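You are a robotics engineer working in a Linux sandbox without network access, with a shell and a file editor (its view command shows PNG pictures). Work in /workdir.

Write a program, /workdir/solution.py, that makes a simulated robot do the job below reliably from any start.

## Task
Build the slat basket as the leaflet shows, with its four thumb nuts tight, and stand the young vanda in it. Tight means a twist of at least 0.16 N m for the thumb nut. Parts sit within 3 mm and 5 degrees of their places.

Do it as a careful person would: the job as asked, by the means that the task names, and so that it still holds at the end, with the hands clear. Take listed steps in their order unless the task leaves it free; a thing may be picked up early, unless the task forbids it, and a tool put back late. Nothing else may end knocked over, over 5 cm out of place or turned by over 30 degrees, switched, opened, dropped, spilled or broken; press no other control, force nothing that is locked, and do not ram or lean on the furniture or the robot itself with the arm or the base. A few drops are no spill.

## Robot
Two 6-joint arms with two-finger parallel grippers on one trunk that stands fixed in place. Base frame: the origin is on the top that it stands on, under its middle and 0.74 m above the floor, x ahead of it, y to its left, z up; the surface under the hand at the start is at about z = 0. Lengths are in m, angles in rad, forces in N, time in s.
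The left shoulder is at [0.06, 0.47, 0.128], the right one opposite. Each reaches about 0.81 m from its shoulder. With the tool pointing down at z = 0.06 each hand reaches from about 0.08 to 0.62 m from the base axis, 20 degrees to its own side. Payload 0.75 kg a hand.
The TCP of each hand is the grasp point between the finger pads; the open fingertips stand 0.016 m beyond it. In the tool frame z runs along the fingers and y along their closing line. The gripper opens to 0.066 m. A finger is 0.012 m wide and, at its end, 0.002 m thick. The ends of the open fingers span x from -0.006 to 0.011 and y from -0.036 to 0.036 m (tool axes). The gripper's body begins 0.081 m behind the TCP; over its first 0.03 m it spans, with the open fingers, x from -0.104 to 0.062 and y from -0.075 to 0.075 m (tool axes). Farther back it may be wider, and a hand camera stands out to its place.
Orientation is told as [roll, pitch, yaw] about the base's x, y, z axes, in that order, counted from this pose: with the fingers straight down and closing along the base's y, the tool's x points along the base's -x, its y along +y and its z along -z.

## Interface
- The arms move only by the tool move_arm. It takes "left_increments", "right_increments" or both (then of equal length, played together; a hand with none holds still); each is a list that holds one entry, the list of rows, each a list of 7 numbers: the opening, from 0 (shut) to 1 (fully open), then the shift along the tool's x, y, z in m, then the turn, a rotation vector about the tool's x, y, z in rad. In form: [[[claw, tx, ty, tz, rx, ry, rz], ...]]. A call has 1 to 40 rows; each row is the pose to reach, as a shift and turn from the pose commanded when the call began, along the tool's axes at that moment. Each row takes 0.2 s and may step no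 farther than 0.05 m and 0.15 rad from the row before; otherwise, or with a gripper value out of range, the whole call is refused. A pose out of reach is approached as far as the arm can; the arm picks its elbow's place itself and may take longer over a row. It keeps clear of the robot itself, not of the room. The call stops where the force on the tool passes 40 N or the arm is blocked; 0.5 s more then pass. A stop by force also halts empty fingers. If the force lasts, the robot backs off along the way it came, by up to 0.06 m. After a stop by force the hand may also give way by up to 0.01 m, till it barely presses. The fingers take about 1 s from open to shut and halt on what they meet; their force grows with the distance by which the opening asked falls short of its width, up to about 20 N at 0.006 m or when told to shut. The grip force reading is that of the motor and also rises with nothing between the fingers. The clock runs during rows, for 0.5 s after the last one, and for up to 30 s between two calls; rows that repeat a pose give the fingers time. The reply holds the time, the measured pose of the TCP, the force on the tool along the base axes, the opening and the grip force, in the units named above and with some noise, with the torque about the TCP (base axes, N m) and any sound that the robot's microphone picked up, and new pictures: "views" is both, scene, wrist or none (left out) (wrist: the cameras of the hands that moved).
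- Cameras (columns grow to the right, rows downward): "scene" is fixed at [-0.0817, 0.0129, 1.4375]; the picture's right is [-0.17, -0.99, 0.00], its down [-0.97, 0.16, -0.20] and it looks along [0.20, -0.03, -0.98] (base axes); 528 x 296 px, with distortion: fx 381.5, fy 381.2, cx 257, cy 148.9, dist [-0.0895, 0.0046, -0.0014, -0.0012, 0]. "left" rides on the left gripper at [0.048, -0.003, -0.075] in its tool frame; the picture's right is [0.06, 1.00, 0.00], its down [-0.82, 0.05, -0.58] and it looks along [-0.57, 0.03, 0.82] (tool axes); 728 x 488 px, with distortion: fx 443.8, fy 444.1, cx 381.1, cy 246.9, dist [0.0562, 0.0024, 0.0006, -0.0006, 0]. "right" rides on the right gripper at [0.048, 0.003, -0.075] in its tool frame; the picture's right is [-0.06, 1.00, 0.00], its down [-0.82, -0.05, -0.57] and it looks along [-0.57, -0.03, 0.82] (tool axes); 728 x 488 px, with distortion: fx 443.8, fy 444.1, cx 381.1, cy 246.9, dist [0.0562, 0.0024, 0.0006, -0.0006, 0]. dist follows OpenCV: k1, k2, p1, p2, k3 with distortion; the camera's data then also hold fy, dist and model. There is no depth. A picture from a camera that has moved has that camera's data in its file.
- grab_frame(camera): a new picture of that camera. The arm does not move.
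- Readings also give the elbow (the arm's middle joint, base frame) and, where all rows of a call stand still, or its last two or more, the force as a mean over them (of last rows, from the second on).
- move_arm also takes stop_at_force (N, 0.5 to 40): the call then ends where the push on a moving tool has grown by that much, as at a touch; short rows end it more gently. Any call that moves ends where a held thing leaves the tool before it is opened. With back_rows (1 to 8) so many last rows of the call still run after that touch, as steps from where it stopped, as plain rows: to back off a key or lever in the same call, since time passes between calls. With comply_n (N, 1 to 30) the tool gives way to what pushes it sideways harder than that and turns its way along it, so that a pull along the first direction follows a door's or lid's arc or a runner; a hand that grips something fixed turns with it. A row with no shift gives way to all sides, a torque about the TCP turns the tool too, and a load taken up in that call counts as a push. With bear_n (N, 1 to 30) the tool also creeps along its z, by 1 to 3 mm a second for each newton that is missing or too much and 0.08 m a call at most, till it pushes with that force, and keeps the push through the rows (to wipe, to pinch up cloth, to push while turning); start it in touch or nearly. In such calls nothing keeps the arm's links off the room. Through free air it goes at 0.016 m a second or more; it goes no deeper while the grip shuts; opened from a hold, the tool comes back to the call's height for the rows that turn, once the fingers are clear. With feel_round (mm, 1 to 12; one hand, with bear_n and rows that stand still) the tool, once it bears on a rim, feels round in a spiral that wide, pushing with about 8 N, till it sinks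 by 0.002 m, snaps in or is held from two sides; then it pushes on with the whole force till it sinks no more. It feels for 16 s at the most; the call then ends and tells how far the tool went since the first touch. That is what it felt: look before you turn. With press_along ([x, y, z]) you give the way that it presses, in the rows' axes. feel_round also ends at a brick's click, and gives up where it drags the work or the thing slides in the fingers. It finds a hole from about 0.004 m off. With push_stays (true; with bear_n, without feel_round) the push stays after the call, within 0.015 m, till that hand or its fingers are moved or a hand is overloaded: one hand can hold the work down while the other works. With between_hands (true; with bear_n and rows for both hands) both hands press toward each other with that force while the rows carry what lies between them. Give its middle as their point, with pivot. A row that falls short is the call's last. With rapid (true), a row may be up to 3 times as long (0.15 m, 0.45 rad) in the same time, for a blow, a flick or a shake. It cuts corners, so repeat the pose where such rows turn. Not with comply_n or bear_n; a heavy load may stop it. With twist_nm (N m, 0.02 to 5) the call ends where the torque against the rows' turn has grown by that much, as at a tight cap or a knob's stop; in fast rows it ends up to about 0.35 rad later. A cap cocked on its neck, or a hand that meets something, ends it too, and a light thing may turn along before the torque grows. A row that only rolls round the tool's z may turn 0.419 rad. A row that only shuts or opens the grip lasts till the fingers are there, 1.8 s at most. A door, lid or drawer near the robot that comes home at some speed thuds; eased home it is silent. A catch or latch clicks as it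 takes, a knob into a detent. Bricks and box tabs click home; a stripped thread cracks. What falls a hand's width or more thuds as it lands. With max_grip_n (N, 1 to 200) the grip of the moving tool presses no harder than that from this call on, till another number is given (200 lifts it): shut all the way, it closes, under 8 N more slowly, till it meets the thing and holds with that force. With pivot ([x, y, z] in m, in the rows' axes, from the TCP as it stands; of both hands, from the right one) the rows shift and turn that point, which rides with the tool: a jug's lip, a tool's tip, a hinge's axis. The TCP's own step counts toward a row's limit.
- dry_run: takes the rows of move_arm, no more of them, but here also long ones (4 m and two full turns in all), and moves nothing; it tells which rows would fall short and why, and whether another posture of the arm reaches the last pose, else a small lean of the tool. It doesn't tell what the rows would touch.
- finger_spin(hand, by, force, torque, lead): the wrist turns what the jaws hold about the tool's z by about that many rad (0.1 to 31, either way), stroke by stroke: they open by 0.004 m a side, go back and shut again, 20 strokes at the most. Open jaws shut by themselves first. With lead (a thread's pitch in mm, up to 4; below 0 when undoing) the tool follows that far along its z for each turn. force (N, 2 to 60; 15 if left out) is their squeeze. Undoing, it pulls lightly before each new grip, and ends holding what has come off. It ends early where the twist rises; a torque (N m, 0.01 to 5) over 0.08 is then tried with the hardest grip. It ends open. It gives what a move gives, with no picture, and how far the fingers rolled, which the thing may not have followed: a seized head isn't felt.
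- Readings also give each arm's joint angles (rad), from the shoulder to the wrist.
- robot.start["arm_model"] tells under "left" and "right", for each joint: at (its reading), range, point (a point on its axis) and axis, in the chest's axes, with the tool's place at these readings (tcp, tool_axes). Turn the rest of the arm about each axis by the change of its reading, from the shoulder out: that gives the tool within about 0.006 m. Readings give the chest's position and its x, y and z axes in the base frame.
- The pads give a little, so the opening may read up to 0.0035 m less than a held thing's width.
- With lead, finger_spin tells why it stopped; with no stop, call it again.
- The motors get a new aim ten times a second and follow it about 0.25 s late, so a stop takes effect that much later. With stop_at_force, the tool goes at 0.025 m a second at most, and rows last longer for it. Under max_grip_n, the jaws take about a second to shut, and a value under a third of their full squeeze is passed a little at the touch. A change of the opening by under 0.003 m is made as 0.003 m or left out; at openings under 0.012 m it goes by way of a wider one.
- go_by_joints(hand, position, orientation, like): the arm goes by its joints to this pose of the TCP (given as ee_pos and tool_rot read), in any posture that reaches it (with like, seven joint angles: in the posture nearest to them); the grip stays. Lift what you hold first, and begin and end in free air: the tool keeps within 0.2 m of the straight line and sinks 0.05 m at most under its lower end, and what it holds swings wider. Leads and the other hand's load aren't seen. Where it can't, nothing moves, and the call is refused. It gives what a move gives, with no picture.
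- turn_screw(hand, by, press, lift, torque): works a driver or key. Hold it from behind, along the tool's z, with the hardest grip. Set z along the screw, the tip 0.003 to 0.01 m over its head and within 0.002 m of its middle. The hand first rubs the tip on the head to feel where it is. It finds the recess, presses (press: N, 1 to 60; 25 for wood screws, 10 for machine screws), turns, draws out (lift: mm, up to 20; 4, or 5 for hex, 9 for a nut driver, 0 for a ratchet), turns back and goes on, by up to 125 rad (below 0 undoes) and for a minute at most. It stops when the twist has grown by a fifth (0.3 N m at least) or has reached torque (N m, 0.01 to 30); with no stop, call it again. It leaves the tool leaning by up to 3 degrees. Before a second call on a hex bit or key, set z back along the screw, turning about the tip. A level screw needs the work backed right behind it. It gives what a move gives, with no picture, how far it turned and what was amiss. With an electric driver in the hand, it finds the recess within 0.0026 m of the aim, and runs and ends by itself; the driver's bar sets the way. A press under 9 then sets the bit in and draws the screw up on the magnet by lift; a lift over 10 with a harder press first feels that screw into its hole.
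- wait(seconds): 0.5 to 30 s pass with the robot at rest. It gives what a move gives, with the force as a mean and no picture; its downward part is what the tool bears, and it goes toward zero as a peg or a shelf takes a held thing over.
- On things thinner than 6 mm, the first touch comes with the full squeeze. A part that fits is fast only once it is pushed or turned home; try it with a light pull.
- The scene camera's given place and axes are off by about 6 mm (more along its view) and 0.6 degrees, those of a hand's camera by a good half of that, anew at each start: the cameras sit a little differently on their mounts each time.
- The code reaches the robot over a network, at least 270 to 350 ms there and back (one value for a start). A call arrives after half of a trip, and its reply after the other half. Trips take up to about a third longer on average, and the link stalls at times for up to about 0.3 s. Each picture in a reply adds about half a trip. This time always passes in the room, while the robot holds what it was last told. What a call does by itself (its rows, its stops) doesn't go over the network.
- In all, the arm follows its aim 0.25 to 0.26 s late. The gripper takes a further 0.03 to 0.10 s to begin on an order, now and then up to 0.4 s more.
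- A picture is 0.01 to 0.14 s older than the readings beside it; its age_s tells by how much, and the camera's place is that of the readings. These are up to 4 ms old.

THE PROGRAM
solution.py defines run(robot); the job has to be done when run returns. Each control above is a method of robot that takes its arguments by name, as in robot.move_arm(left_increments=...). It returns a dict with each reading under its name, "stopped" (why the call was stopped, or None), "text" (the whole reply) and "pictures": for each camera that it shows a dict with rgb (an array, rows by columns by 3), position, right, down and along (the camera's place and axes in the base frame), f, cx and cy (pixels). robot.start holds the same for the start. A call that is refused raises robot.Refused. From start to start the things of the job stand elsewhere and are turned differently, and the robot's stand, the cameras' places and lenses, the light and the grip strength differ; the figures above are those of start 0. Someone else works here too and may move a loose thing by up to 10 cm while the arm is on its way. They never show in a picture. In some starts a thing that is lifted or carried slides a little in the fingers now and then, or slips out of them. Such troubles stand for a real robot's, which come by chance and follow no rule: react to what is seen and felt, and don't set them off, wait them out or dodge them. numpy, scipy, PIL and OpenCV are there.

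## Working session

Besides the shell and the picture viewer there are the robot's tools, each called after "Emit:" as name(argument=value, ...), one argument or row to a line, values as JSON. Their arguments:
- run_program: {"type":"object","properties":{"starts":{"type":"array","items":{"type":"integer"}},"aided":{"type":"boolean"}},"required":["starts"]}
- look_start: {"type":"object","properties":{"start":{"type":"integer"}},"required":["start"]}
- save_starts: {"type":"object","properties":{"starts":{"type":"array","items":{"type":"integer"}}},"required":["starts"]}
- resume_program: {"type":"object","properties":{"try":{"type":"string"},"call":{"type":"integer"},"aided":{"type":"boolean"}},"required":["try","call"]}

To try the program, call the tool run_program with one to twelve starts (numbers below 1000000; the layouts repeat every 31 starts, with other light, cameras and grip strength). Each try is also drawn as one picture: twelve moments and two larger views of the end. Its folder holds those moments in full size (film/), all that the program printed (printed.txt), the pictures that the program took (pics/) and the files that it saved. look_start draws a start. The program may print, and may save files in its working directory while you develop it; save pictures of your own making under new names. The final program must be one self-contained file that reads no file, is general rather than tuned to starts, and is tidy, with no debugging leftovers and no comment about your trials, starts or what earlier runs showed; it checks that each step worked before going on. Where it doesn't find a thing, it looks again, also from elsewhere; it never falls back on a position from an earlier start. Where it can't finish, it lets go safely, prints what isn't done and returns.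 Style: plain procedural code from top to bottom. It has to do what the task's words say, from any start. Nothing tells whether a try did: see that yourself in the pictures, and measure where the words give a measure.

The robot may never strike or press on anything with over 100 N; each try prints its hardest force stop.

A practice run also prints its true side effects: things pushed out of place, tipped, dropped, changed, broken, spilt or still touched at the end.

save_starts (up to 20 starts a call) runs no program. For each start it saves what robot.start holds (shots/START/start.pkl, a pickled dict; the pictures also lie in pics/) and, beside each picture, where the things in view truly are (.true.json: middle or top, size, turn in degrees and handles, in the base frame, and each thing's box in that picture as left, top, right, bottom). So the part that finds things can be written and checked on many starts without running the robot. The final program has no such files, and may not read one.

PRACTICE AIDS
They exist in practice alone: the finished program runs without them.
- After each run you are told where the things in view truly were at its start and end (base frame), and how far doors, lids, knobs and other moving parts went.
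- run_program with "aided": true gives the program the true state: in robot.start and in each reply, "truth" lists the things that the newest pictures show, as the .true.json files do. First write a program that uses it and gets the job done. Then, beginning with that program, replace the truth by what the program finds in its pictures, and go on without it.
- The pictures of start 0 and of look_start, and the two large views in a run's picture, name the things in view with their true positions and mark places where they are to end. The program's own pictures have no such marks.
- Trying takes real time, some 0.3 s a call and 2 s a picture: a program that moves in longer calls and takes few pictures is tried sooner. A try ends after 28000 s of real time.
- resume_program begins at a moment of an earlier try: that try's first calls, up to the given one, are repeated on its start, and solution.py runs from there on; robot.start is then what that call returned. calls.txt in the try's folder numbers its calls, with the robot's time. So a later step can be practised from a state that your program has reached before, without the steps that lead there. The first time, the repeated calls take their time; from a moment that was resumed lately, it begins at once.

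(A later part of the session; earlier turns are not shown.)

```bash
cd /workdir; cat dev/m_job.py
```

```text
from m_nut import *

# ---------------------------------------------------------------- the job

LAYERS = ('dark', 'pale', 'pale', 'dark', 'pale', 'pale', 'strap')


def layer_seats(layer):
    """The two seats of a layer in the base's frame; the layers cross each other."""
    return [turn(2, np.pi / 2 * (layer % 2 == 0 and LAYERS[layer] != 'strap')) @ shift(0, y, min(SLAT_TALL * (layer + 1), STACK_TOP)) for y in (-PITCH, PITCH)]


STEPS = ([(kind, seat) for layer, kind in enumerate(LAYERS) for seat in layer_seats(layer)] + [('nut', seat) for seat in NUT_SEATS]
         + [('vanda', shift(z=FLOOR_TOP))])
SETTERS = {'pale': set_bar, 'dark': set_bar, 'strap': set_bar, 'nut': set_nut, 'vanda': set_vanda}


def begin(robot):
    job = Record(robot=robot, arms={side: new_arm(side) for side in SIDES}, things=[], placed=[], grey={}, last_place={},
                 surveyed=False, base_known=True, stuck=False, vanda_tries=0, dice=np.random.default_rng(1))
    job.names = 0  #D
    job.mean, job.cover = new_belief()
    take_readings(job, robot.start)
    for arm in job.arms.values():
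        arm.command = arm.q + arm.sag
        follow(job, arm, [arm.q + [0, -.17, 0, 0, .17, 0], park_joints(arm.side) + [0, -.03, 0, 0, .03, 0]], free=False, look=True)
        fix_command(job, arm, park_joints(arm.side))
        arm.parked = True
    job.open_view = {side: arm.view for side, arm in job.arms.items()}
    return job


def last_seat(thing):
    return [seat for kind, seat in STEPS if kind == thing.kind][-1]


def within_reach(job, thing, skip, gap):
    return any(np.isfinite(taking_costs(job, arm, pose_of(job, thing), thing.kind, moving_grips(job, thing)[0], skip, gap)).any() for arm in job.arms.values())


def make_way(job, things):
    """Moves off a part that keeps the hands from one of the things; false if there is none."""
    for thing in things:
        for other in sorted(job.things, key=lambda other: other.kind != 'vanda'):
            if not among(other, [thing, job.base]) and not within_reach(job, thing, [thing], .002) and within_reach(job, thing, [thing, other], .002):
                if move_part(job, [other], last_seat(other), job, [thing, job.base]):
                    return True
    return False


def fetch(job, kind, seat):
    """Gets a part of this kind into a hand that can bring it to its seat; gives the plan for that."""
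    dead_ends = 0
    for _ in range(12):
        if not all([put_aside(job, arm) for arm in job.arms.values()]):
            return None
        if kind in missing(job):
            search(job, kind)
        plan, things = plan_part(job, kind, seat), [thing for thing in job.things if thing.kind == kind]
        if plan:
            log('PLAN', kind, len(job.placed), plan.arm.side, plan.thing.name, plan.cost, 'grip', plan.grip[:3, 3] * 1000, 'axis', plan.grip[:3, 2] * 100, 'drop', plan.drop * 1000)  #D
            if take(job, plan):
                return plan
        elif not move_part(job, things, seat, job) and not make_way(job, things):
            dead_ends += 1
            if dead_ends > 2:
                break
            for thing in things:
                drop_thing(job, thing)
    return None


def clear_corners(job):
    """Moves the parts that the growing basket would shut in to free places."""
    later = Record(**{**vars(job), 'placed': STEPS[:12]})
    for thing in loose_parts(job):
        grips, extra = grips_for(thing.kind, False)
        costs = [taking_costs(later, arm, pose_of(job, thing), thing.kind, grips, loose_parts(job), .006) + extra for arm in job.arms.values()]
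        if among(thing, job.things) and not thing.tries and np.min(costs) > 7 and all([put_aside(job, arm) for arm in job.arms.values()]):
            log('cornered', thing.kind, thing.name, pose_of(job, thing)[:2, 3] * 1000)  #D
            move_part(job, [thing], last_seat(thing), later)
            later.things = job.things


def next_step(job):
    """Of the lowest open seats, one that a part can be brought to directly."""
    steps = [(kind, seat) for kind, seat in STEPS if not any(np.allclose(seat, done) for _, done in job.placed)]
    level = [step for step in steps if step[1][2, 3] == steps[0][1][2, 3]]
    return next((step for step in level if len(level) > 1 and plan_part(job, *step)), level[0])


def set_part(job, kind, seat):
    if kind == 'vanda':
        for thing in [thing for thing in job.things if thing.kind == kind]:
            T = gauge_vanda(job, pose_of(job, thing))
            drop_thing(job, thing) if T is None else put_thing(job, thing, T)
    for _ in range(7):
        if not all([put_aside(job, arm) for arm in job.arms.values()]):
            break
        if not job.base_known and not any(check_basket(job, arm) for arm in sorted(job.arms.values(), key=lambda arm: arm.parked)):
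            break
        plan = fetch(job, kind, seat)
        if plan and SETTERS[kind](job, plan):
            job.placed.append((kind, seat))
            return True
        if plan is None or job.stuck:
            break
    return False


def build(job):
    while len(job.placed) < len(STEPS):
        checkpoint(job, f'p{len(job.placed)}')  #D
        if len(job.placed) >= STOP[0]:  #D
            return  #D
        if len(job.placed) in (0, 2, 4, 6):
            clear_corners(job)
        if len(job.placed) == 12:
            slide_basket(job)
        if not set_part(job, *next_step(job)):
            print('Not done: part', len(job.placed) + 1)
            return
    checkpoint(job, f'p{len(job.placed)}')  #D


STOP = [99]  #D


def run(robot):
    job = begin(robot)
    if meet_base(job):
        survey(job)
        build(job)
    for arm in job.arms.values():
        put_aside(job, arm)
        park(job, arm)
```

```bash
cd /workdir; cat dev/m_find.py
```

```text
from m_move import *

# ---------------------------------------------------------------- finding loose things by their holes

TABLE_CORNER, TABLE_CELLS = np.array([-.12, -.68]), (840, 1360)    # a top view with 1 mm cells


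def top_pixels(view, camera, z):
    rows, columns = TABLE_CELLS
    x, y = np.meshgrid(np.arange(3.5, rows, 8), np.arange(3.5, columns, 8), indexing='ij')
    points = np.dstack([x / 1000 + TABLE_CORNER[0], y / 1000 + TABLE_CORNER[1], np.full(x.shape, z)])
    seen = carry(inverse(camera), points)
    pixels = np.where((seen[..., 2:] > .3 * norm(seen)[..., None]) & (norm(seen)[..., None] < 2 * camera[2, 3]), project(view, seen), -1e4)
    return cv2.resize(pixels.astype(np.float32), (columns, rows))


def table_grey(job, views):
    x, y = np.mgrid[.05:.46:.008, -.45:.45:.008]
    colours = []
    for view in views:
        pixels = project(view, carry(inverse(camera_of(job, view)), np.dstack([x, y, 0 * x])))
        colours.append(sample(view.rgb, pixels)[in_sight(view, pixels)])
    return np.median(np.vstack(colours), 0)


def on_table(job, points, margin):
    """Which points lie that far from the robot's feet and not behind the leaflet's edge."""
    points = np.c_[points[:, :2], np.full(len(points), .01)]
    inner, balls = carry(inverse(job.room), points), np.vstack([FIXTURES, job.leaflet_balls])
    before = (inner[:, 0] < job.leaflet[0] + .02 - margin) | (np.abs(inner[:, 1] - job.leaflet[1]) > LEAFLET_HALF_WIDTH - .02 + margin)
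    return (norm(points[:, None] - balls[:, :3]) > balls[:, 3] - .01 + 1.5 * margin).all(1) & before


def table_cells(job):
    x, y = np.mgrid[-.08:.7:.03, -.63:.64:.03]
    cells = np.c_[x.ravel(), y.ravel(), np.full(x.size, .01)]
    inner = carry(inverse(job.room), cells)
    reach = np.min([norm(cells[:, :2] - at[:2]) for at in SHOULDER.values()], 0)
    return cells[on_table(job, cells, .02) & (reach < .66) & (np.abs(inner[:, 1]) < ROOM_HALF_WIDTH - .05) & (inner[:, 0] < .28) & (np.abs(inner[:, :2]).max(1) > .08)]


def holes_in(view, camera):
    """Pixels of spots that are darker than all round them and about as large as the parts' holes."""
    pixels = top_pixels(view, camera, .01)
    free = cv2.erode(cv2.remap((~view.masked).astype(np.uint8), pixels, None, cv2.INTER_NEAREST), np.ones((11, 11), np.uint8))
    x, y, w, h = cv2.boundingRect(free)
    if min(w, h) < 20:
        return np.zeros((0, 2))
    pixels, free = pixels[y:y + h, x:x + w], free[y:y + h, x:x + w]
    light = cv2.GaussianBlur(np.log(sample(view.rgb[..., 0].astype(np.float32), pixels) + 12), (0, 0), 1)
    around = [np.roll(light, (round(5 * np.cos(a)), round(5 * np.sin(a))), (0, 1)) for a in np.arange(12) * np.pi / 6]
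    depth = cv2.GaussianBlur((np.min(around, 0) + np.mean(around, 0)) / 2 - light, (0, 0), 1)
    rows, columns = np.nonzero((depth == cv2.dilate(depth, np.ones((9, 9), np.uint8))) & (depth > .09) & (np.min(around, 0) - light > .07) & (free > 0))
    found = []
    for k in np.argsort(-depth[rows, columns])[:40]:
        window = np.s_[max(rows[k] - 3, 0):rows[k] + 4, max(columns[k] - 3, 0):columns[k] + 4]
        weight = np.maximum(depth[window] - .3 * depth[rows[k], columns[k]], 0)
        found.append((pixels[window] * weight[..., None]).sum((0, 1)) / weight.sum())
    return np.reshape(found, (-1, 2))


def colour_kind(job, view, T, points):
    """What the colour at these points of a body is like: pale wood or brass, dark wood, or no colour at all."""
    pixels = project(view, carry(T, points))
    pixels = pixels[in_sight(view, pixels, 1)]
    if len(pixels) < 4:
        return None
    red, green, blue = np.median(sample(view.rgb, pixels), 0) / job.grey[view.side] + .02
    if red - blue < .17 * red:
        return 'plain'
    return 'pale' if green - blue > .4 * (red - blue) else 'dark'


BAR_MIDDLE = np.c_[np.r_[-.07, -.068, np.linspace(-.052, -.032, 8), np.linspace(.032, .052, 8), .068, .07], np.zeros(20)]
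NUT_FACE = .007 * np.c_[np.cos(np.arange(12) * np.pi / 6), np.sin(np.arange(12) * np.pi / 6)]
FACES = {'pale': (BAR_MIDDLE, SLAT_TALL, ('pale',)), 'dark': (BAR_MIDDLE, SLAT_TALL, ('dark',)),
         'strap': (BAR_MIDDLE, STRAP_TALL, ('plain',)), 'nut': (NUT_FACE, NUT_TALL, ('plain', 'pale'))}


def looks_like(job, view, T, kind):
    points, z, colours = FACES[kind]
    return colour_kind(job, view, T, np.c_[points, np.full(len(points), z)]) in colours


def bar_from_hole(view, camera, hole, z):
    """The pose of the bar with this hole at one end whose long edges show best."""
    spot = on_plane(camera, pixel_rays(view, hole), z)
    poses = flat_pose(spot[0], spot[1], np.radians(np.arange(0, 360, 1.))) @ shift(x=PITCH)
    along = np.linspace(-.072, .072, 30)
    lines = [np.c_[along, np.full(30, sign * y), np.full(30, z)] for sign in (-1, 1) for y in (.006, .01)]
    lines += [np.c_[np.full(30, x), along / 14, np.full(30, z)] for x in (-.073, -.078)]
    pixels = project(view, carry(inverse(camera) @ poses, np.vstack(lines)))
    colour, seen = sample(view.lab, pixels).reshape(360, 3, 2, 30, 3), in_sight(view, pixels).reshape(360, 3, 2, 30).all(2)
    contrast = np.sqrt(norm(colour[:, :, 0] - colour[:, :, 1])) * seen
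    inner = np.sqrt(norm(colour[:, 0, 0] - colour[:, 1, 0])) * seen[:, 0] * seen[:, 1]
    score = ((contrast.sum(2) / (seen.sum(2) + 3)) @ [1, 1, .5] - inner.sum(1) / (seen[:, 0].sum(1) + 3)) * (seen[:, :2].sum((1, 2)) > 14)
    return poses[np.argmax(score)]


def body_spread(*sizes):
    return np.diag(sizes) ** 2.


def convincing(job, view, fit, kind):
    share, support = {'nut': (.6, .85), 'strap': (.3, .6)}.get(kind, (.22, .68))
    return bool(fit) and fit.support > support and fit.count > share * len(SHAPES[kind][0]) and looks_like(job, view, fit.T, kind)


def candidates(job, view, holes):
    """Slats, straps and nuts that fit the picture round these holes, best first."""
    camera, found = camera_of(job, view), []
    for hole in holes:
        spot = on_plane(camera, pixel_rays(view, hole), NUT_TALL)
        colour = colour_kind(job, view, inverse(camera), spot + np.c_[.8 * NUT_FACE, np.zeros(12)])
        for kind in [kind for kind, face in FACES.items() if colour in face[2]]:
            T = flat_pose(spot[0], spot[1], 0) if kind == 'nut' else bar_from_hole(view, camera, hole, FACES[kind][1])
            fit = fit_edges(view, SHAPES[kind], inverse(camera) @ T, body_spread(.002, .002, .002, .01, .01, .03), reach=5)
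            if convincing(job, view, fit, kind) and abs((camera @ fit.T)[2, 3]) < .008:
                found.append((kind, fit))
    kept = []
    for kind, fit in sorted(found, key=lambda item: -item[1].support * item[1].count):
        if not any(overlap(camera @ fit.T, kind, camera @ other.T, sort) for sort, other in kept):
            kept.append((kind, fit))
    return kept


def spine(T, kind):
    return carry(T, np.c_[np.linspace(-.065, .065, 14) * (kind != 'nut'), np.zeros((14, 2))])[:, :2]


def overlap(A, kind, B, sort):
    return norm(spine(A, kind)[:, None] - spine(B, sort)).min() < .013


def best_matches(image, pattern, count=4):
    """The poses at which a pattern, a function of the distances along and across, best matches a top view with 3 mm cells."""
    grid, yaws = np.dstack([*np.mgrid[-38:39, -38:39] * .003, np.zeros((77, 77))]), np.radians(np.arange(-90, 90, 4))
    kernels = [pattern(*np.abs(np.moveaxis(carry(turn(2, -yaw), grid), -1, 0))[:2]) for yaw in yaws]
    scores, poses = np.array([cv2.filter2D(np.float32(image), -1, np.float32(kernel)) for kernel in kernels]), []
    for _ in range(count):
        k, row, column = np.unravel_index(np.argmax(scores), scores.shape)
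        poses.append(flat_pose(*(TABLE_CORNER + np.array([row, column]) * .003 + .001), yaws[k]))
        scores[np.abs(wrap(yaws - yaws[k], np.pi)) < .3, max(row - 8, 0):row + 9, max(column - 8, 0):column + 9] = -1e9
    return poses


def base_pattern(x, y):
    wood = ((x < .075) & (np.abs(y - PITCH) < .009)) | ((x < .037) & (y < .075))
    return np.where(wood, 1 + 2. * (x > .04), -.8 * ((x < .088) & (y < .088)))


def base_guesses(job, view):
    """The likeliest poses of the bare base, by matching its outline in a top view of the picture."""
    pixels = top_pixels(view, camera_of(job, view), .02)[1::3, 1::3]
    red, green, blue = np.moveaxis(sample(view.rgb, pixels) / job.grey[view.side], -1, 0)
    wooden = np.clip((red - blue) / (red + .02) / .15 - 1.3, -1, 1)
    return best_matches(np.where(green - blue > .35 * (red - blue), wooden, -1) * in_sight(view, pixels), base_pattern)


def search_fit(view, shape, start, spread, tries, enough=.85, screens=(), favour=0.):
    """The best of several fits begun at poses scattered round start; the one begun at start itself is favoured."""
    best, score, scatter = None, 0., np.random.default_rng(0).multivariate_normal(np.zeros(6), spread, tries)
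    for k in range(tries):
        fit = fit_edges(view, shape, start @ twist_pose(scatter[k] * (k > 0)), spread, screens, 16)
        fit = fit and fit_edges(view, shape, fit.T, spread, screens, 6)
        if fit and fit.support > score:
            best, score = fit, fit.support + favour * (k == 0)
        if best and best.support > enough:
            break
    return best


def find_base(job, view):
    for T in base_guesses(job, view)[:2]:
        fit = search_fit(view, BASE, inverse(camera_of(job, view)) @ T, body_spread(.004, .004, .012, .04, .04, .04), 25)
        if fit and fit.count > 300 and fit.support > .75:
            return fit
    return None


def facing_like(job, view, thing, fit):
    """The fit, turned about the vertical as far as the thing's symmetry allows, to match the thing's known yaw."""
    angle = yaw_of(pose_of(job, thing)) - yaw_of(camera_of(job, view) @ fit.T)
    spin = turn(2, angle if thing.kind == 'nut' else angle - wrap(angle, np.pi))
    A = adjoint(inverse(spin))
    return Record(**{**vars(fit), 'T': fit.T @ spin, 'offset': A @ fit.offset, 'cover': A @ fit.cover @ A.T})


def inside_basket(job, T):
    return np.abs((inverse(pose_of(job, job.base)) @ T)[:2, 3]).max() < .072


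def basket_shape(job):
    """The base with what has been put on it; these parts have some play and count less."""
    return joined([BASE] + [moved_shape(SHAPES[kind], seat, 2) for kind, seat in job.placed if kind != 'vanda'])


def note_things(job, view):
    """Enters the loose parts that the picture shows, and counts against those that it should show and doesn't."""
    (camera, motion), sightings, absent = camera_motion(job, view), [], []
    eye, screens = camera[:3, 3], [(basket_shape(job)[1], inverse(camera) @ pose_of(job, job.base))]
    for thing in loose_parts(job):
        T, _, _, spread = expected(job, camera, motion, thing)
        line = np.c_[spine(pose_of(job, thing), thing.kind), np.full(14, .01)]
        shown = in_sight(view, project(view, carry(inverse(camera), line)), 12) & (norm(line - eye) < 1.8 * eye[2])
        shown[shown] = ~blocked_sight(job, eye, line[shown], [thing])
        if shown.mean() > .4:
            fit = fit_edges(view, SHAPES[thing.kind], T, 4 * spread + body_spread(.001, .001, .0005, .005, .005, .01), screens, reach=7)
            if convincing(job, view, fit, thing.kind) and (thing.kind == 'nut' or fit.matched[np.abs(fit.points[:, 0]) > .056].sum() > 14):
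                sightings.append((thing, fit))
            elif shown.all():
                absent.append(thing)
    holes = holes_in(view, camera)
    spots = on_plane(camera, pixel_rays(view, holes), .012)
    known = np.vstack([np.full((1, 2), 9.)] + [spine(camera @ fit.T, thing.kind) for thing, fit in sightings])
    fresh = (norm(spots[:, None, :2] - known).min(1) > .014) & ~blocked_sight(job, eye, spots, loose_parts(job))
    for kind, fit in candidates(job, view, holes[fresh]):
        T = camera @ fit.T
        if on_table(job, spine(T, kind), 0.).all() and not inside_basket(job, T) and not any(overlap(T, kind, camera @ other.T, thing.kind) for thing, other in sightings):
            same = [thing for thing in job.things if thing.kind == kind and norm((pose_of(job, thing) - T)[:2, 3]) < .016]
            thing = same[0] if same else add_thing(job, kind, T)
            sightings.append((thing, facing_like(job, view, thing, fit)))
    learn(job, view, sightings)
    found = [thing for thing, _ in sightings]
    for thing in loose_parts(job):
        if not among(thing, found):
            thing.missed += among(thing, absent)
            covered = any(overlap(pose_of(job, thing), thing.kind, pose_of(job, other), other.kind) for other in found if other.kind != 'nut')
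            if thing.missed > (thing.seen > 1) or covered:
                log('forget', thing.kind, thing.name, thing.seen, covered, pose_of(job, thing)[:2, 3] * 1000)  #D
                drop_thing(job, thing)
    return found


def loose_parts(job):
    return [thing for thing in job.things if thing.kind in FACES and not thing.stray]


def find_leaflet(job, view):
    """The middle of the leaflet's lower edge, counted from the base: there the table gives way to a bright sheet."""
    x, y = np.mgrid[.1:.36:.003, -.39:.39:.003]
    light = np.log(sample(view.lab[..., 0], project(view, carry(inverse(view.camera) @ job.room, np.dstack([x, y, 0 * x])))) + 5)
    rise = np.clip(np.roll(light, -2, 0) - np.roll(light, 2, 0), 0, .15)[2:-25].astype(np.float32)
    aside = np.abs(np.arange(-85, 86)[None] * .003)
    score = cv2.filter2D(rise, -1, np.where(aside < LEAFLET_HALF_WIDTH, 1, -1).astype(np.float32))
    row, column = np.unravel_index(np.argmax(score * (np.abs(y[0]) < .13)), score.shape)
    return np.array([x[row + 2, 0], y[0, column]])


# ---------------------------------------------------------------- finding the vanda by its green

def green_of(job, view):
    red, green, blue = np.moveaxis(cv2.GaussianBlur(view.rgb / job.grey[view.side], (0, 0), 1), -1, 0)
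    return cv2.GaussianBlur(np.clip((green - np.maximum(red, blue)) / (green + .06) / .08 - 1.5, -1, 1).astype(np.float32), (0, 0), 2.8)


def green_votes(job, views, points):
    """For each point, how green the pictures are there, summed over those that show it."""
    votes = np.zeros(points.shape[:-1])
    for view in views:
        if not hasattr(view, 'green'):
            view.green = green_of(job, view)
        seen = carry(inverse(camera_of(job, view)), points)
        pixels = project(view, seen)
        votes += sample(view.green, pixels) * (in_sight(view, pixels) & (seen[..., 2] > .05))
    return votes


def fit_vanda(job, views, start, reach=.005, tilting=False):
    """Slides and turns the vanda from start till its stem and its leaves' ribs lie on green; gives the pose and how green they are."""
    fits = []
    for T in both_ways(start):
        for spread in np.geomspace(reach, .0003, 9 + 9 * tilting):
            x, y, swing, spin, a, b = job.dice.normal(0, spread, (6, 160)) * (np.arange(160) > 0)
            middle, tilt = shift(*carry(T, STEM)[-1]), shift(z=.028) @ turn(0, 8 * a * tilting) @ turn(1, 8 * b * tilting) @ shift(z=-.028)
            poses = middle @ flat_pose(x, y, 8 * swing) @ inverse(middle) @ T @ turn(2, 15 * spin) @ tilt
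            score = green_votes(job, views, carry(poses, VANDA)).mean(1)
            T = poses[np.argmax(score)]
        fits.append((T, score.max()))
    return max(fits, key=lambda fit: fit[1])


def centre_stem(job, views, T):
    """Shifts the vanda till its stem is midway between the stem's two edges, wherever the pictures show both."""
    ways, misses, offsets, axis = [[.2, 0], [0, .2]], [0., 0.], np.linspace(-.015, .015, 61), carry(T, STEM)
    for view in views:
        aside = np.cross([0, 0, 1], axis[0] - camera_of(job, view)[:3, 3])
        pixels = project(view, carry(inverse(camera_of(job, view)), axis[:, None] + offsets[:, None] * aside / norm(aside)))
        green = (sample(view.green, pixels) + 1) / 2
        green = green[(green[:, [0, -1]].max(1) < .25) & (np.abs(.03 * green.mean(1) - .0115) < .002) & in_sight(view, pixels).all(1)]
        if len(green) > 3:
            ways.append(aside[:2] / norm(aside))
            misses.append(np.median(green @ offsets / green.sum(1)))
    log('stem', np.round(np.degrees(np.arctan2(*np.transpose(ways)[::-1]))[2:]), np.array(misses[2:]) * 1000)  #D
    return shift(*np.linalg.lstsq(np.array(ways), np.array(misses), rcond=None)[0]) @ T


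def find_vanda(job, views):
    """The pose of the vanda on the table, from its stem if it stands and from its leaves if it lies; None if the pictures don't agree on one."""
    x, y = np.mgrid[-.1:.7:.005, -.66:.66:.005]
    low, yaws = green_votes(job, views, np.dstack([x, y, .02 + 0 * x])), np.radians(np.arange(0, 360, 4))
    stem = np.mean([green_votes(job, views, np.dstack([x, y, z + 0 * x])) for z in np.linspace(.062, .13, 6)], 0)
    foot, crown = np.argmax(stem - .3 * np.maximum(low, 0)), np.argmax(cv2.GaussianBlur(np.maximum(low, 0), (0, 0), 4))
    standing = flat_pose(x.flat[foot], y.flat[foot], yaws)
    lying = (flat_pose(x.flat[crown], y.flat[crown], yaws)[:, None] @ shift(x=-.15, z=.0316) @ turn(1, 1.71) @ turn(2, yaws[:45:4])).reshape(-1, 4, 4)
    starts = [poses[np.argmax(green_votes(job, views, carry(poses, VANDA)).sum(1))] for poses in (standing, lying)]
    T, green = max([fit_vanda(job, views, start, reach) for start, reach in zip(starts, (.005, .02))], key=lambda fit: fit[1])
    return T if green > .6 else None


# ---------------------------------------------------------------- finding a part that has fallen on its side or on another

HALF_SECTION = {'pale': (.008, .007), 'dark': (.008, .007), 'strap': (.008, .00125), 'nut': (.0105, .006)}    # half width, half height


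def odd_cells(job, views):
    """A top view of how much the pictures differ from the bare table, where nothing known stands."""
    odd, count = 0, 0
    for view in views:
        pixels = top_pixels(view, camera_of(job, view), .008)[1::3, 1::3]
        rgb, seen = sample(view.rgb, pixels), in_sight(view, pixels)
        odd, count = odd + seen * np.clip(norm(np.log((rgb + 12.) / (cv2.medianBlur(rgb, 21) + 12.))) / .2 - .5, 0, 1), count + seen
    free, balls, cells = np.zeros(odd.shape, np.uint8), room_balls(job), table_cells(job)
    for value, discs in ((1, np.c_[cells, np.full(len(cells), .04)]), (0, balls[balls[:, 2] < .04])):
        for x, y, _, radius in (discs - [*TABLE_CORNER, 0, -.003]) / .003:
            cv2.circle(free, (round(y), round(x)), round(radius), value, -1)
    return free * odd / (count + .3)


def fit_stray(job, view, kind, starts, spread, tries):
    """The best fit of a part in any posture near these poses; None unless it is convincing."""
    back, middle = inverse(camera_of(job, view)), np.c_[.6 * FACES[kind][0], np.full(len(FACES[kind][0]), HALF_SECTION[kind][1])]
    screens = [(basket_shape(job)[1], back @ pose_of(job, job.base))]
    fits = filter(None, [search_fit(view, SHAPES[kind], back @ T, spread, tries, screens=screens) for T in starts])
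    fits = [fit for fit in fits if fit.count > .2 * len(SHAPES[kind][0]) and colour_kind(job, view, fit.T, middle) in FACES[kind][2]]
    fit = max(fits, key=lambda fit: fit.support, default=None)
    log('   stray fit', *(fit and (fit.count, fit.support, (inverse(back) @ fit.T)[:3, 3] * 1000, (inverse(back) @ fit.T)[:3, 2] * 100) or ()))  #D
    return fit if fit and fit.support > (.8 if kind == 'nut' else .62) else None


def meet_stray(job, views, kind):
    """Enters a part that these pictures show lying on its side or propped on another."""
    wide, tall = HALF_SECTION[kind]
    length, found = .01 if kind == 'nut' else .075, []
    lies = np.array([shift(z=wide) @ turn(0, -np.pi / 2 - .11 * (kind == 'strap')) @ shift(z=-tall), shift(z=.007)])
    for guess in best_matches(odd_cells(job, views), lambda x, y: 1.3 * ((x < length) & (y < .007)) - .3 * ((x < length + .012) & (y < .024))):
        line = np.c_[spine(guess, kind), np.full(14, .008)]
        seen = [carry(inverse(camera_of(job, view)), line) for view in views]
        shown = [in_sight(view, project(view, points)).mean() - norm(points).mean() for view, points in zip(views, seen)]
        for view in [views[k] for k in np.argsort(shown)[-2:]]:
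            fit = fit_stray(job, view, kind, (both_ways(guess)[:, None] @ lies).reshape(-1, 4, 4), body_spread(.004, .003, .003, .08, .05, .05), 6)
            found += [(fit.support, camera_of(job, view) @ fit.T)] if fit else []
    found = [(support, T) for support, T in found if not any(thing.kind == kind and norm((pose_of(job, thing) - T)[:3, 3]) < .012 for thing in job.things)]
    if found:
        add_thing(job, kind, max(found, key=lambda item: item[0])[1], stray=True)
```

```bash
cd /workdir; cat dev/m_part.py
```

```text
from m_look import *

# ---------------------------------------------------------------- grips and what they cost

GRIP_WIDTH = {'pale': .016, 'dark': .016, 'strap': .016, 'nut': .0225, 'vanda': .013}
OPENING = {'pale': .029, 'dark': .029, 'strap': .029, 'nut': .0355, 'vanda': .04}
HOLES = np.array([[-PITCH, 0, 0], [PITCH, 0, 0]])
HOVER = .045
NUT_IN_HAND = np.array([.0015, 0, .019])
STROKE = .83           # how far the hand can roll to either side of a strap without meeting the hoop


def tip_height(lean):
    """The height of the TCP at which the leaning fingers just reach the table."""
    return FINGERTIP * np.cos(lean) + np.maximum(.0085 * np.sin(lean), -.002 * np.sin(lean))


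def grips_for(kind, seating=True):
    """TCP poses in the part's frame, the camera looking along it, and what each costs; not all of them will do for seating it."""
    leans = np.array([0, -.1, .1, -.2, .2, -.3, .3, -.42, .45, -.55, .6])
    if kind == 'vanda':
        lean = np.arange(-.75, .91, .15)
        return hand_pose(0., 0., .138, 0., lean) @ shift(x=-.002), 2 * np.abs(lean)
    if kind == 'nut':
        lean = leans[:1 if seating else None]
        return hand_pose(NUT_IN_HAND[0], 0., .0025 + tip_height(lean), 0., lean), 3 * np.abs(lean)
    offset, lean = (a.ravel() for a in np.meshgrid([.024, .034, .01, -.01, -.03, .046, -.048, .064, -.068], leans - .05))
    grips = hand_pose(-offset, 0., .003 * (kind != 'strap') + tip_height(lean), 0., lean)
    cost = 3 * np.abs(lean + .05) + np.tile([0, .6, 1, 1.2, 2, 2, 3, 7, 7], len(leans))
    if not seating:
        swayed = [shift(z=.002) @ grips[::2] @ shift(z=FINGERTIP) @ turn(0, sway) @ shift(z=-FINGERTIP) for sway in (-.16, .16) if kind != 'strap']
        return np.vstack([grips, *swayed]), np.concatenate([cost] + [cost[::2] + 2] * len(swayed))
    holes = carry(inverse(grips @ MOUNT['left']), HOLES + [0, 0, FACES[kind][1]])
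    shown = (np.abs(holes[..., 1]) < .5 * holes[..., 2]) & [True, kind != 'strap']
    keep = shown.any(1) & (np.abs(offset) < .04)
    return grips[keep], (cost + ~shown @ [.8, .4])[keep]


def on_side(job, thing):
    return abs(pose_of(job, thing)[2, 2]) < .6


def moving_grips(job, thing):
    """Grips for moving a part on the table, their costs, and the pose over its new place in which it is let go.
    One that lies on its side is let go tipped so far that it falls the rest of the way onto its foot."""
    if not on_side(job, thing):
        return *grips_for(thing.kind, False), np.eye(4)
    if thing.kind == 'vanda':
        yaw, lean = (a.ravel() for a in np.meshgrid(np.arange(16) * np.pi / 16, [-1.2, -1.05, -.9, .9, 1.05, 1.2]))
        return hand_pose(0., 0., .075, yaw, lean) @ shift(x=-.002), np.abs(lean), np.eye(4)
    wide, tall = HALF_SECTION[thing.kind]
    offsets = {'nut': [.0015], 'strap': [-.046, .046]}.get(thing.kind, [-.02, .02, -.046, .046])
    offset, yaw, lean = (a.ravel() for a in np.meshgrid(offsets, [0, np.pi], [0, -.15, .15, -.3, .3]))
    grips = shift(z=tall) @ turn(0, np.pi / 2) @ turn(2, yaw) @ hand_pose(offset, 0., .005 - wide + tip_height(lean), 0., lean)
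    return grips, 4 * np.abs(lean) + 15 * np.abs(offset + .02), shift(z=.025) @ turn(0, -.58) @ shift(z=-tall)


def turns_of(kind):
    """The turns about the vertical that leave the part looking the same."""
    return turn(2, np.linspace(0, 2 * np.pi, 16 if kind == 'nut' else 2, endpoint=False))


def backed_off(kind, T):
    """Where the tool waits before it takes a part with the pose T, and after it has let go there."""
    return T @ shift(z=-.09) if kind == 'vanda' or T[2, 2] > -.66 else shift(z=HOVER) @ T


def strain(job, arm, poses, lifts, opening, skip=(), gap=.002, more_balls=np.zeros((0, 4))):
    """What it costs to have the tool at each pose and at these heights over it; inf where it can't."""
    q = joints_for(job, arm.side, shift(z=np.array(lifts))[:, None] @ poses)
    room = joint_room(q).min(0)
    cost, able = np.full(len(poses), np.inf), room > .06
    if able.any():
        balls = np.vstack([room_balls(job, skip), more_balls])
        gaps = clearance(job, arm.side, q[:, able].reshape(-1, 6), hand_solids(opening), balls, -.01).reshape(len(lifts), -1).min(0)
        cost[able] = np.where(gaps > gap, 4 * np.maximum(.35 - room[able], 0) + 150 * np.maximum(.025 - own_room(q[:, able]).min(0), 0) + 100 * np.maximum(.008 - gaps, 0), np.inf)
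    return cost + sum(3 * (np.abs(q - barred).max(-1).min(0) < .25) for barred in arm.barred)


def taking_costs(job, arm, T, kind, grips, skip=(), gap=.002):
    """Costs of the grips on a part at T, for each of its turns."""
    poses = ((T @ turns_of(kind))[:, None] @ grips).reshape(-1, 4, 4)
    cost = strain(job, arm, poses, (0, HOVER / 2, HOVER), OPENING[kind], skip, gap)
    if kind == 'vanda':
        cost += strain(job, arm, backed_off(kind, poses), (0,), FULL_OPEN, skip)
    return cost.reshape(-1, len(grips))


def seating_costs(job, arm, seat, kind, grips):
    """Costs of the grips for bringing a part to its seat, for either way round, and how far short of the seat it is let go."""
    ways, opening = pose_of(job, job.base) @ both_ways(seat), GRIP_WIDTH[kind] + .008
    if kind == 'nut':
        costs = [strain(job, arm, way @ turn(2, [-STROKE, 0, STROKE]) @ grips, (0, .026), opening, [job.base]).max() for way in ways]
        return (costs + (np.sign(seat[0, 3]) == [1, -1]))[:, None], np.zeros((2, 1))
    top = ROD_TOP + .02 - seat[2, 3]
    if kind == 'vanda':
        costs = taking_costs(job, arm, ways[0], kind, grips) + [strain(job, arm, way @ grips, (top,), opening) for way in ways]
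        return costs, np.zeros(costs.shape)
    drops = np.array([0, .004, .008, .012] if seat[2, 3] < .05 else [0])
    costs = np.array([[strain(job, arm, way @ grips, np.linspace(drop, top, 5), opening, gap=.003 * (kind != 'strap')) + 100 * drop for way in ways] for drop in drops])
    return costs.min(0), drops[costs.argmin(0)]


def doubt_of(thing):
    return 2 * thing.tries + 1.5 * (thing.seen < 2)


def plan_part(job, kind, seat):
    """The cheapest way to bring a part of this kind to its seat with one arm."""
    grips, extra = grips_for(kind)
    plans = []
    for arm in job.arms.values():
        seating, drops = seating_costs(job, arm, seat, kind, grips)
        nearer = norm(SHOULDER[arm.side] - job.room[:3, 3]) < norm(SHOULDER[other_arm(job, arm).side] - job.room[:3, 3])
        for thing in [thing for thing in job.things if thing.kind == kind and thing.tries < 3 and not on_side(job, thing) and np.isfinite(seating).any()]:
            cost = taking_costs(job, arm, pose_of(job, thing), kind, grips, [thing])[:, None] + seating + extra
            end, way, k = np.unravel_index(np.argmin(cost), cost.shape)
            handy = norm(SHOULDER[other_arm(job, arm).side] - pose_of(job, thing)[:3, 3]) < .56
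            plans.append(Record(cost=cost[end, way, k] + .5 * nearer + .5 * handy + doubt_of(thing), arm=arm, thing=thing, end=turns_of(kind)[end],
                                grip=grips[k], rest=np.eye(4), seat=both_ways(seat)[way], drop=drops[way, k]))
    return min([plan for plan in plans if np.isfinite(plan.cost)], key=lambda plan: plan.cost, default=None)


def plan_move(job, things, seat, later, shun=()):
    """One of the things, an arm that can take it and a free place for it, from where an arm can later bring it to the seat."""
    kind, takings, plans = things[0].kind, [], []
    (grips, extra), turns = grips_for(kind), turns_of(kind)
    seatings = [(arm, seating_costs(later, arm, seat, kind, grips)[0].min(0) + extra) for arm in job.arms.values()]
    for thing in things:
        loose, more, rest = moving_grips(job, thing)
        takings += [(taking_costs(job, arm, pose_of(job, thing), kind, loose, [thing]) + more + doubt_of(thing), arm, thing, loose, rest) for arm in job.arms.values()]
    takings = sorted([taking for taking in takings if np.isfinite(taking[0]).any()], key=lambda taking: taking[0].min())[:3]
    for spot in np.vstack([free_spots(job, kind, near, shun) for near in (None, pose_of(job, takings[0][2])[:2, 3])][::-1 if shun else 1]) if takings else []:
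        onward = min([(taking_costs(later, arm, spot, kind, grips) + cost).min() for arm, cost in seatings if np.isfinite(cost).any()], default=np.inf)
        for cost, arm, thing, loose, rest in takings if np.isfinite(onward) else []:
            cost = cost[:, None] + taking_costs(job, arm, spot, kind, rest @ loose) + onward
            end, way, k = np.unravel_index(np.argmin(cost), cost.shape)
            if np.isfinite(cost.min()):
                plans.append(Record(cost=cost.min(), arm=arm, thing=thing, end=turns[end], grip=loose[k], rest=rest, spot=spot @ turns[way]))
        if len(plans) > 12:
            break
    return min(plans, key=lambda plan: plan.cost, default=None)


def free_spots(job, kind, near=None, shun=()):
    """Free places on the table, the roomiest first: near a given place, or else where both arms reach, and away from the things to shun."""
    x, y, yaw = (a.ravel() for a in np.mgrid[-.18:.19:.02, -.18:.19:.02, 0:np.pi:np.pi / (1 if kind == 'nut' else 8)])
    middle = np.array([.24, 0]) if near is None else near
    poses, balls = flat_pose(x + middle[0], y + middle[1], yaw), room_balls(job)
    balls = balls[(balls[:, 2] < .03) & (norm(balls[:, :2] - middle) < .4)]
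    ends = carry(poses, HOLES * (.01 if kind == 'nut' else 1.15))
    gap = gap_to_segment(ends[:, 0], ends[:, 1], balls) - (.03 if kind == 'vanda' else .01)
    flat = norm(ends[:, :, None, :2] - table_cells(job)[:, :2]).min(2).max(1) < .03
    reach = np.array([norm(poses[:, :2, 3] - at[:2]) for at in SHOULDER.values()])
    score = np.minimum(gap, .03) - .3 * np.maximum((reach.max(0) if near is None else reach.min(0)) - .52, 0) - .05 * np.hypot(x, y) * (near is not None)
    score -= sum(np.maximum(.24 - norm((poses - pose_of(job, thing))[:, :2, 3]), 0) for thing in shun) + np.maximum(.25 - reach.min(0), 0)
    order = np.argsort(job.dice.uniform(0, .004, len(x)) - score)
    return poses[order[((gap > .012) & flat & (poses[:, 0, 3] > .06))[order]][:80]]


# ---------------------------------------------------------------- taking a part and putting it down

def sighted(job, view, thing):
    """Whether the picture shows the thing where it was; its place is brought up to date."""
    if thing.kind == 'vanda':
        green = green_votes(job, [view], carry(pose_of(job, thing), VANDA))
        log('vanda check', [(part.sum(), np.count_nonzero(part)) for part in np.split(green, [len(STEM)])])  #D
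        picture('vandacheck', spots_on(view, carry(inverse(camera_of(job, view)) @ pose_of(job, thing), VANDA)))  #D
        return green.sum() > 0
    if not thing.stray:
        return among(thing, note_things(job, view))
    fit = fit_stray(job, view, thing.kind, [pose_of(job, thing)], body_spread(.003, .003, .003, .04, .03, .03), 14)
    if fit:
        picture('stray', overlay(view, fit))  #D
        put_thing(job, thing, camera_of(job, view) @ fit.T)
    return bool(fit)


def take(job, plan):
    """Grips the part and lifts it; the plan's end turns the part's frame to the one that its grip is given in."""
    arm, thing, kind = plan.arm, plan.thing, plan.thing.kind
    free_hand(job, arm)
    thing.tries += 1
    was = pose_of(job, thing)  #D
    hover = joints_for(job, arm.side, backed_off(kind, pose_of(job, thing) @ plan.end @ plan.grip))
    if not travel(job, arm, hover, True, opening=FULL_OPEN):
        set_opening(job, arm, OPENING[kind])
        if not travel(job, arm, hover, True):
            return False
    found = sighted(job, arm.view, thing)
    log('take', arm.side, kind, thing.name, found, pose_twist(inverse(was) @ pose_of(job, thing))[[0, 1, 5]] * 1000)  #D
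    if not found:
        drop_thing(job, thing)
        return False
    T, arm.opening = pose_of(job, thing) @ plan.end @ plan.grip, OPENING[kind]
    flat_strap = kind == 'strap' and not thing.stray
    if not np.isfinite(strain(job, arm, T[None], (0, HOVER / 2), arm.opening, [thing], 0.)[0]) or not lower_to(job, arm, shift(z=-.001 * flat_strap) @ T):
        straight(job, arm, backed_off(kind, T))
        return False
    if flat_strap:
        relax(job, arm)
    set_opening(job, arm, 0.)
    width = 2 * HALF_SECTION[kind][1] if kind != 'vanda' and on_side(job, thing) else GRIP_WIDTH[kind]
    arm.load = Record(kind=kind, pose=inverse(tool_pose(job, arm)) @ pose_of(job, thing) @ plan.end, width=width, rest=plan.rest)
    arm.load.pose[1, 3] = inverse(plan.grip)[1, 3]
    log('gripped', arm.width * 1000)  #D
    drop_thing(job, thing)
    if abs(arm.width + .001 - width) > .003:
        let_go(job, arm)
        return False
    straight(job, arm, shift(z=HOVER) @ tool_pose(job, arm), look=True)
    return check_load(job, arm)


def lower_to(job, arm, T):
    """Comes down to T in three goes, so that the last starts close above it."""
    for lift in (.022, .008, 0):
        if not straight(job, arm, shift(z=lift) @ T, .012 if lift > .01 else .005, free=lift > 0, **{'stop_at_force': 22.} if arm.load and not lift else {}):
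            return False
    log('lowered', (tool_pose(job, arm) - T)[:3, 3] * 1000)  #D
    return True


def let_go(job, arm, lift=0.):
    kind = arm.load.kind
    job.last_place[kind] = tool_pose(job, arm)[:2, 3]
    set_opening(job, arm, OPENING[kind] if kind == 'vanda' else min(arm.width + .01, FULL_OPEN))
    arm.load = None
    straight(job, arm, shift(z=lift) @ tool_pose(job, arm) if lift else backed_off(kind, tool_pose(job, arm)), .02)


def still_held(job, arm):
    if arm.load and arm.width < arm.load.width - .0045:
        log('LOST', arm.load.kind, arm.width * 1000, tool_pose(job, arm)[:3, 3] * 1000)  #D
        job.last_place[arm.load.kind], arm.load = tool_pose(job, arm)[:2, 3], None
    return bool(arm.load)


def check_load(job, arm):
    """Measures how the held part sits in the fingers, from the hand's latest picture; it may have pivoted between them."""
    if not still_held(job, arm) or arm.load.kind == 'vanda':
        return bool(arm.load)
    mount, load, fits = camera_mount(arm.side, job.mean[ARM_SLOT[arm.side]]), arm.load, []
    spread = body_spread(.002, .001, .002, .004, .004, .004) if load.kind == 'nut' else body_spread(.003, .001, .002, .02, .04, .015)
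    for pivot in (0,) if load.kind == 'nut' else (0, .12, -.12, .25, -.25, .4, -.4, .55, -.55, .7, -.7):
        start = shift(.003, 0, .011) @ turn(1, pivot) @ shift(-.003, 0, -.011) @ load.pose
        fits += filter(None, [search_fit(arm.view, SHAPES[load.kind], inverse(mount) @ start, spread, 6 if pivot else 14, .86)])
        if fits and fits[-1].support > .8:
            break
    fit = max(fits, key=lambda fit: fit.support + .03 * (fit is fits[0]), default=None)
    log('held', *(fit and (fit.count, fit.support, pose_twist(inverse(load.pose) @ mount @ fit.T) * 1000, len(fits)) or ()))  #D
    fit and picture('held', overlay(arm.view, fit))  #D
    if not fit or fit.support < .62:
        return False
    load.pose = mount @ fit.T
    return True


def put_down(job, arm, spot):
    if not travel(job, arm, joints_for(job, arm.side, shift(z=.04) @ spot @ arm.load.rest @ inverse(arm.load.pose)), True):
        return False
    kind, known = arm.load.kind, check_load(job, arm)
    if not arm.load:
        return False
    lower_to(job, arm, spot @ arm.load.rest @ inverse(arm.load.pose))
    let_go(job, arm)
    spot = gauge_vanda(job, spot) if kind == 'vanda' else spot
    if known and spot is not None:
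        add_thing(job, kind, spot, stray=kind == 'vanda').seen = 2
    return True


def put_aside(job, arm):
    """Lays what the hand still holds on a free place nearby."""
    for _ in range(3):
        if still_held(job, arm):
            spots = free_spots(job, arm.load.kind, tool_pose(job, arm)[:2, 3])
            spots = (spots[:, None] @ turns_of(arm.load.kind)).reshape(-1, 4, 4)
            cost = strain(job, arm, spots @ arm.load.rest @ inverse(arm.load.pose), (.003, HOVER), OPENING[arm.load.kind]) + np.linspace(0, 2, len(spots))
            log('put aside', cost.min(), spots[np.argmin(cost), :2, 3] * 1000)  #D
            if np.isfinite(cost.min()):
                put_down(job, arm, spots[np.argmin(cost)])
    return not arm.load


def search(job, kind):
    """Looks for a missing part round its last place, and all over the table once no other of its kind is left."""
    views = look_round(job, job.last_place[kind]) if kind in job.last_place else []
    if kind == 'vanda':
        meet_vanda(job, views)
    elif kind in missing(job) and views:
        meet_stray(job, views, kind)
    if not any(thing.kind == kind for thing in job.things):
        survey(job)


def move_part(job, things, seat, later, shun=()):
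    """Lays one of the things where it is better to take; false if there is no way to."""
    plan = plan_move(job, things, seat, later, shun) if things else None
    log('move', plan and (plan.arm.side, plan.thing.kind, plan.thing.name, plan.cost, plan.spot[:2, 3] * 1000, plan.grip[:3, 3] * 1000, plan.grip[:3, 2]))  #D
    if plan and take(job, plan):
        put_down(job, plan.arm, plan.spot)
    return bool(plan)
```

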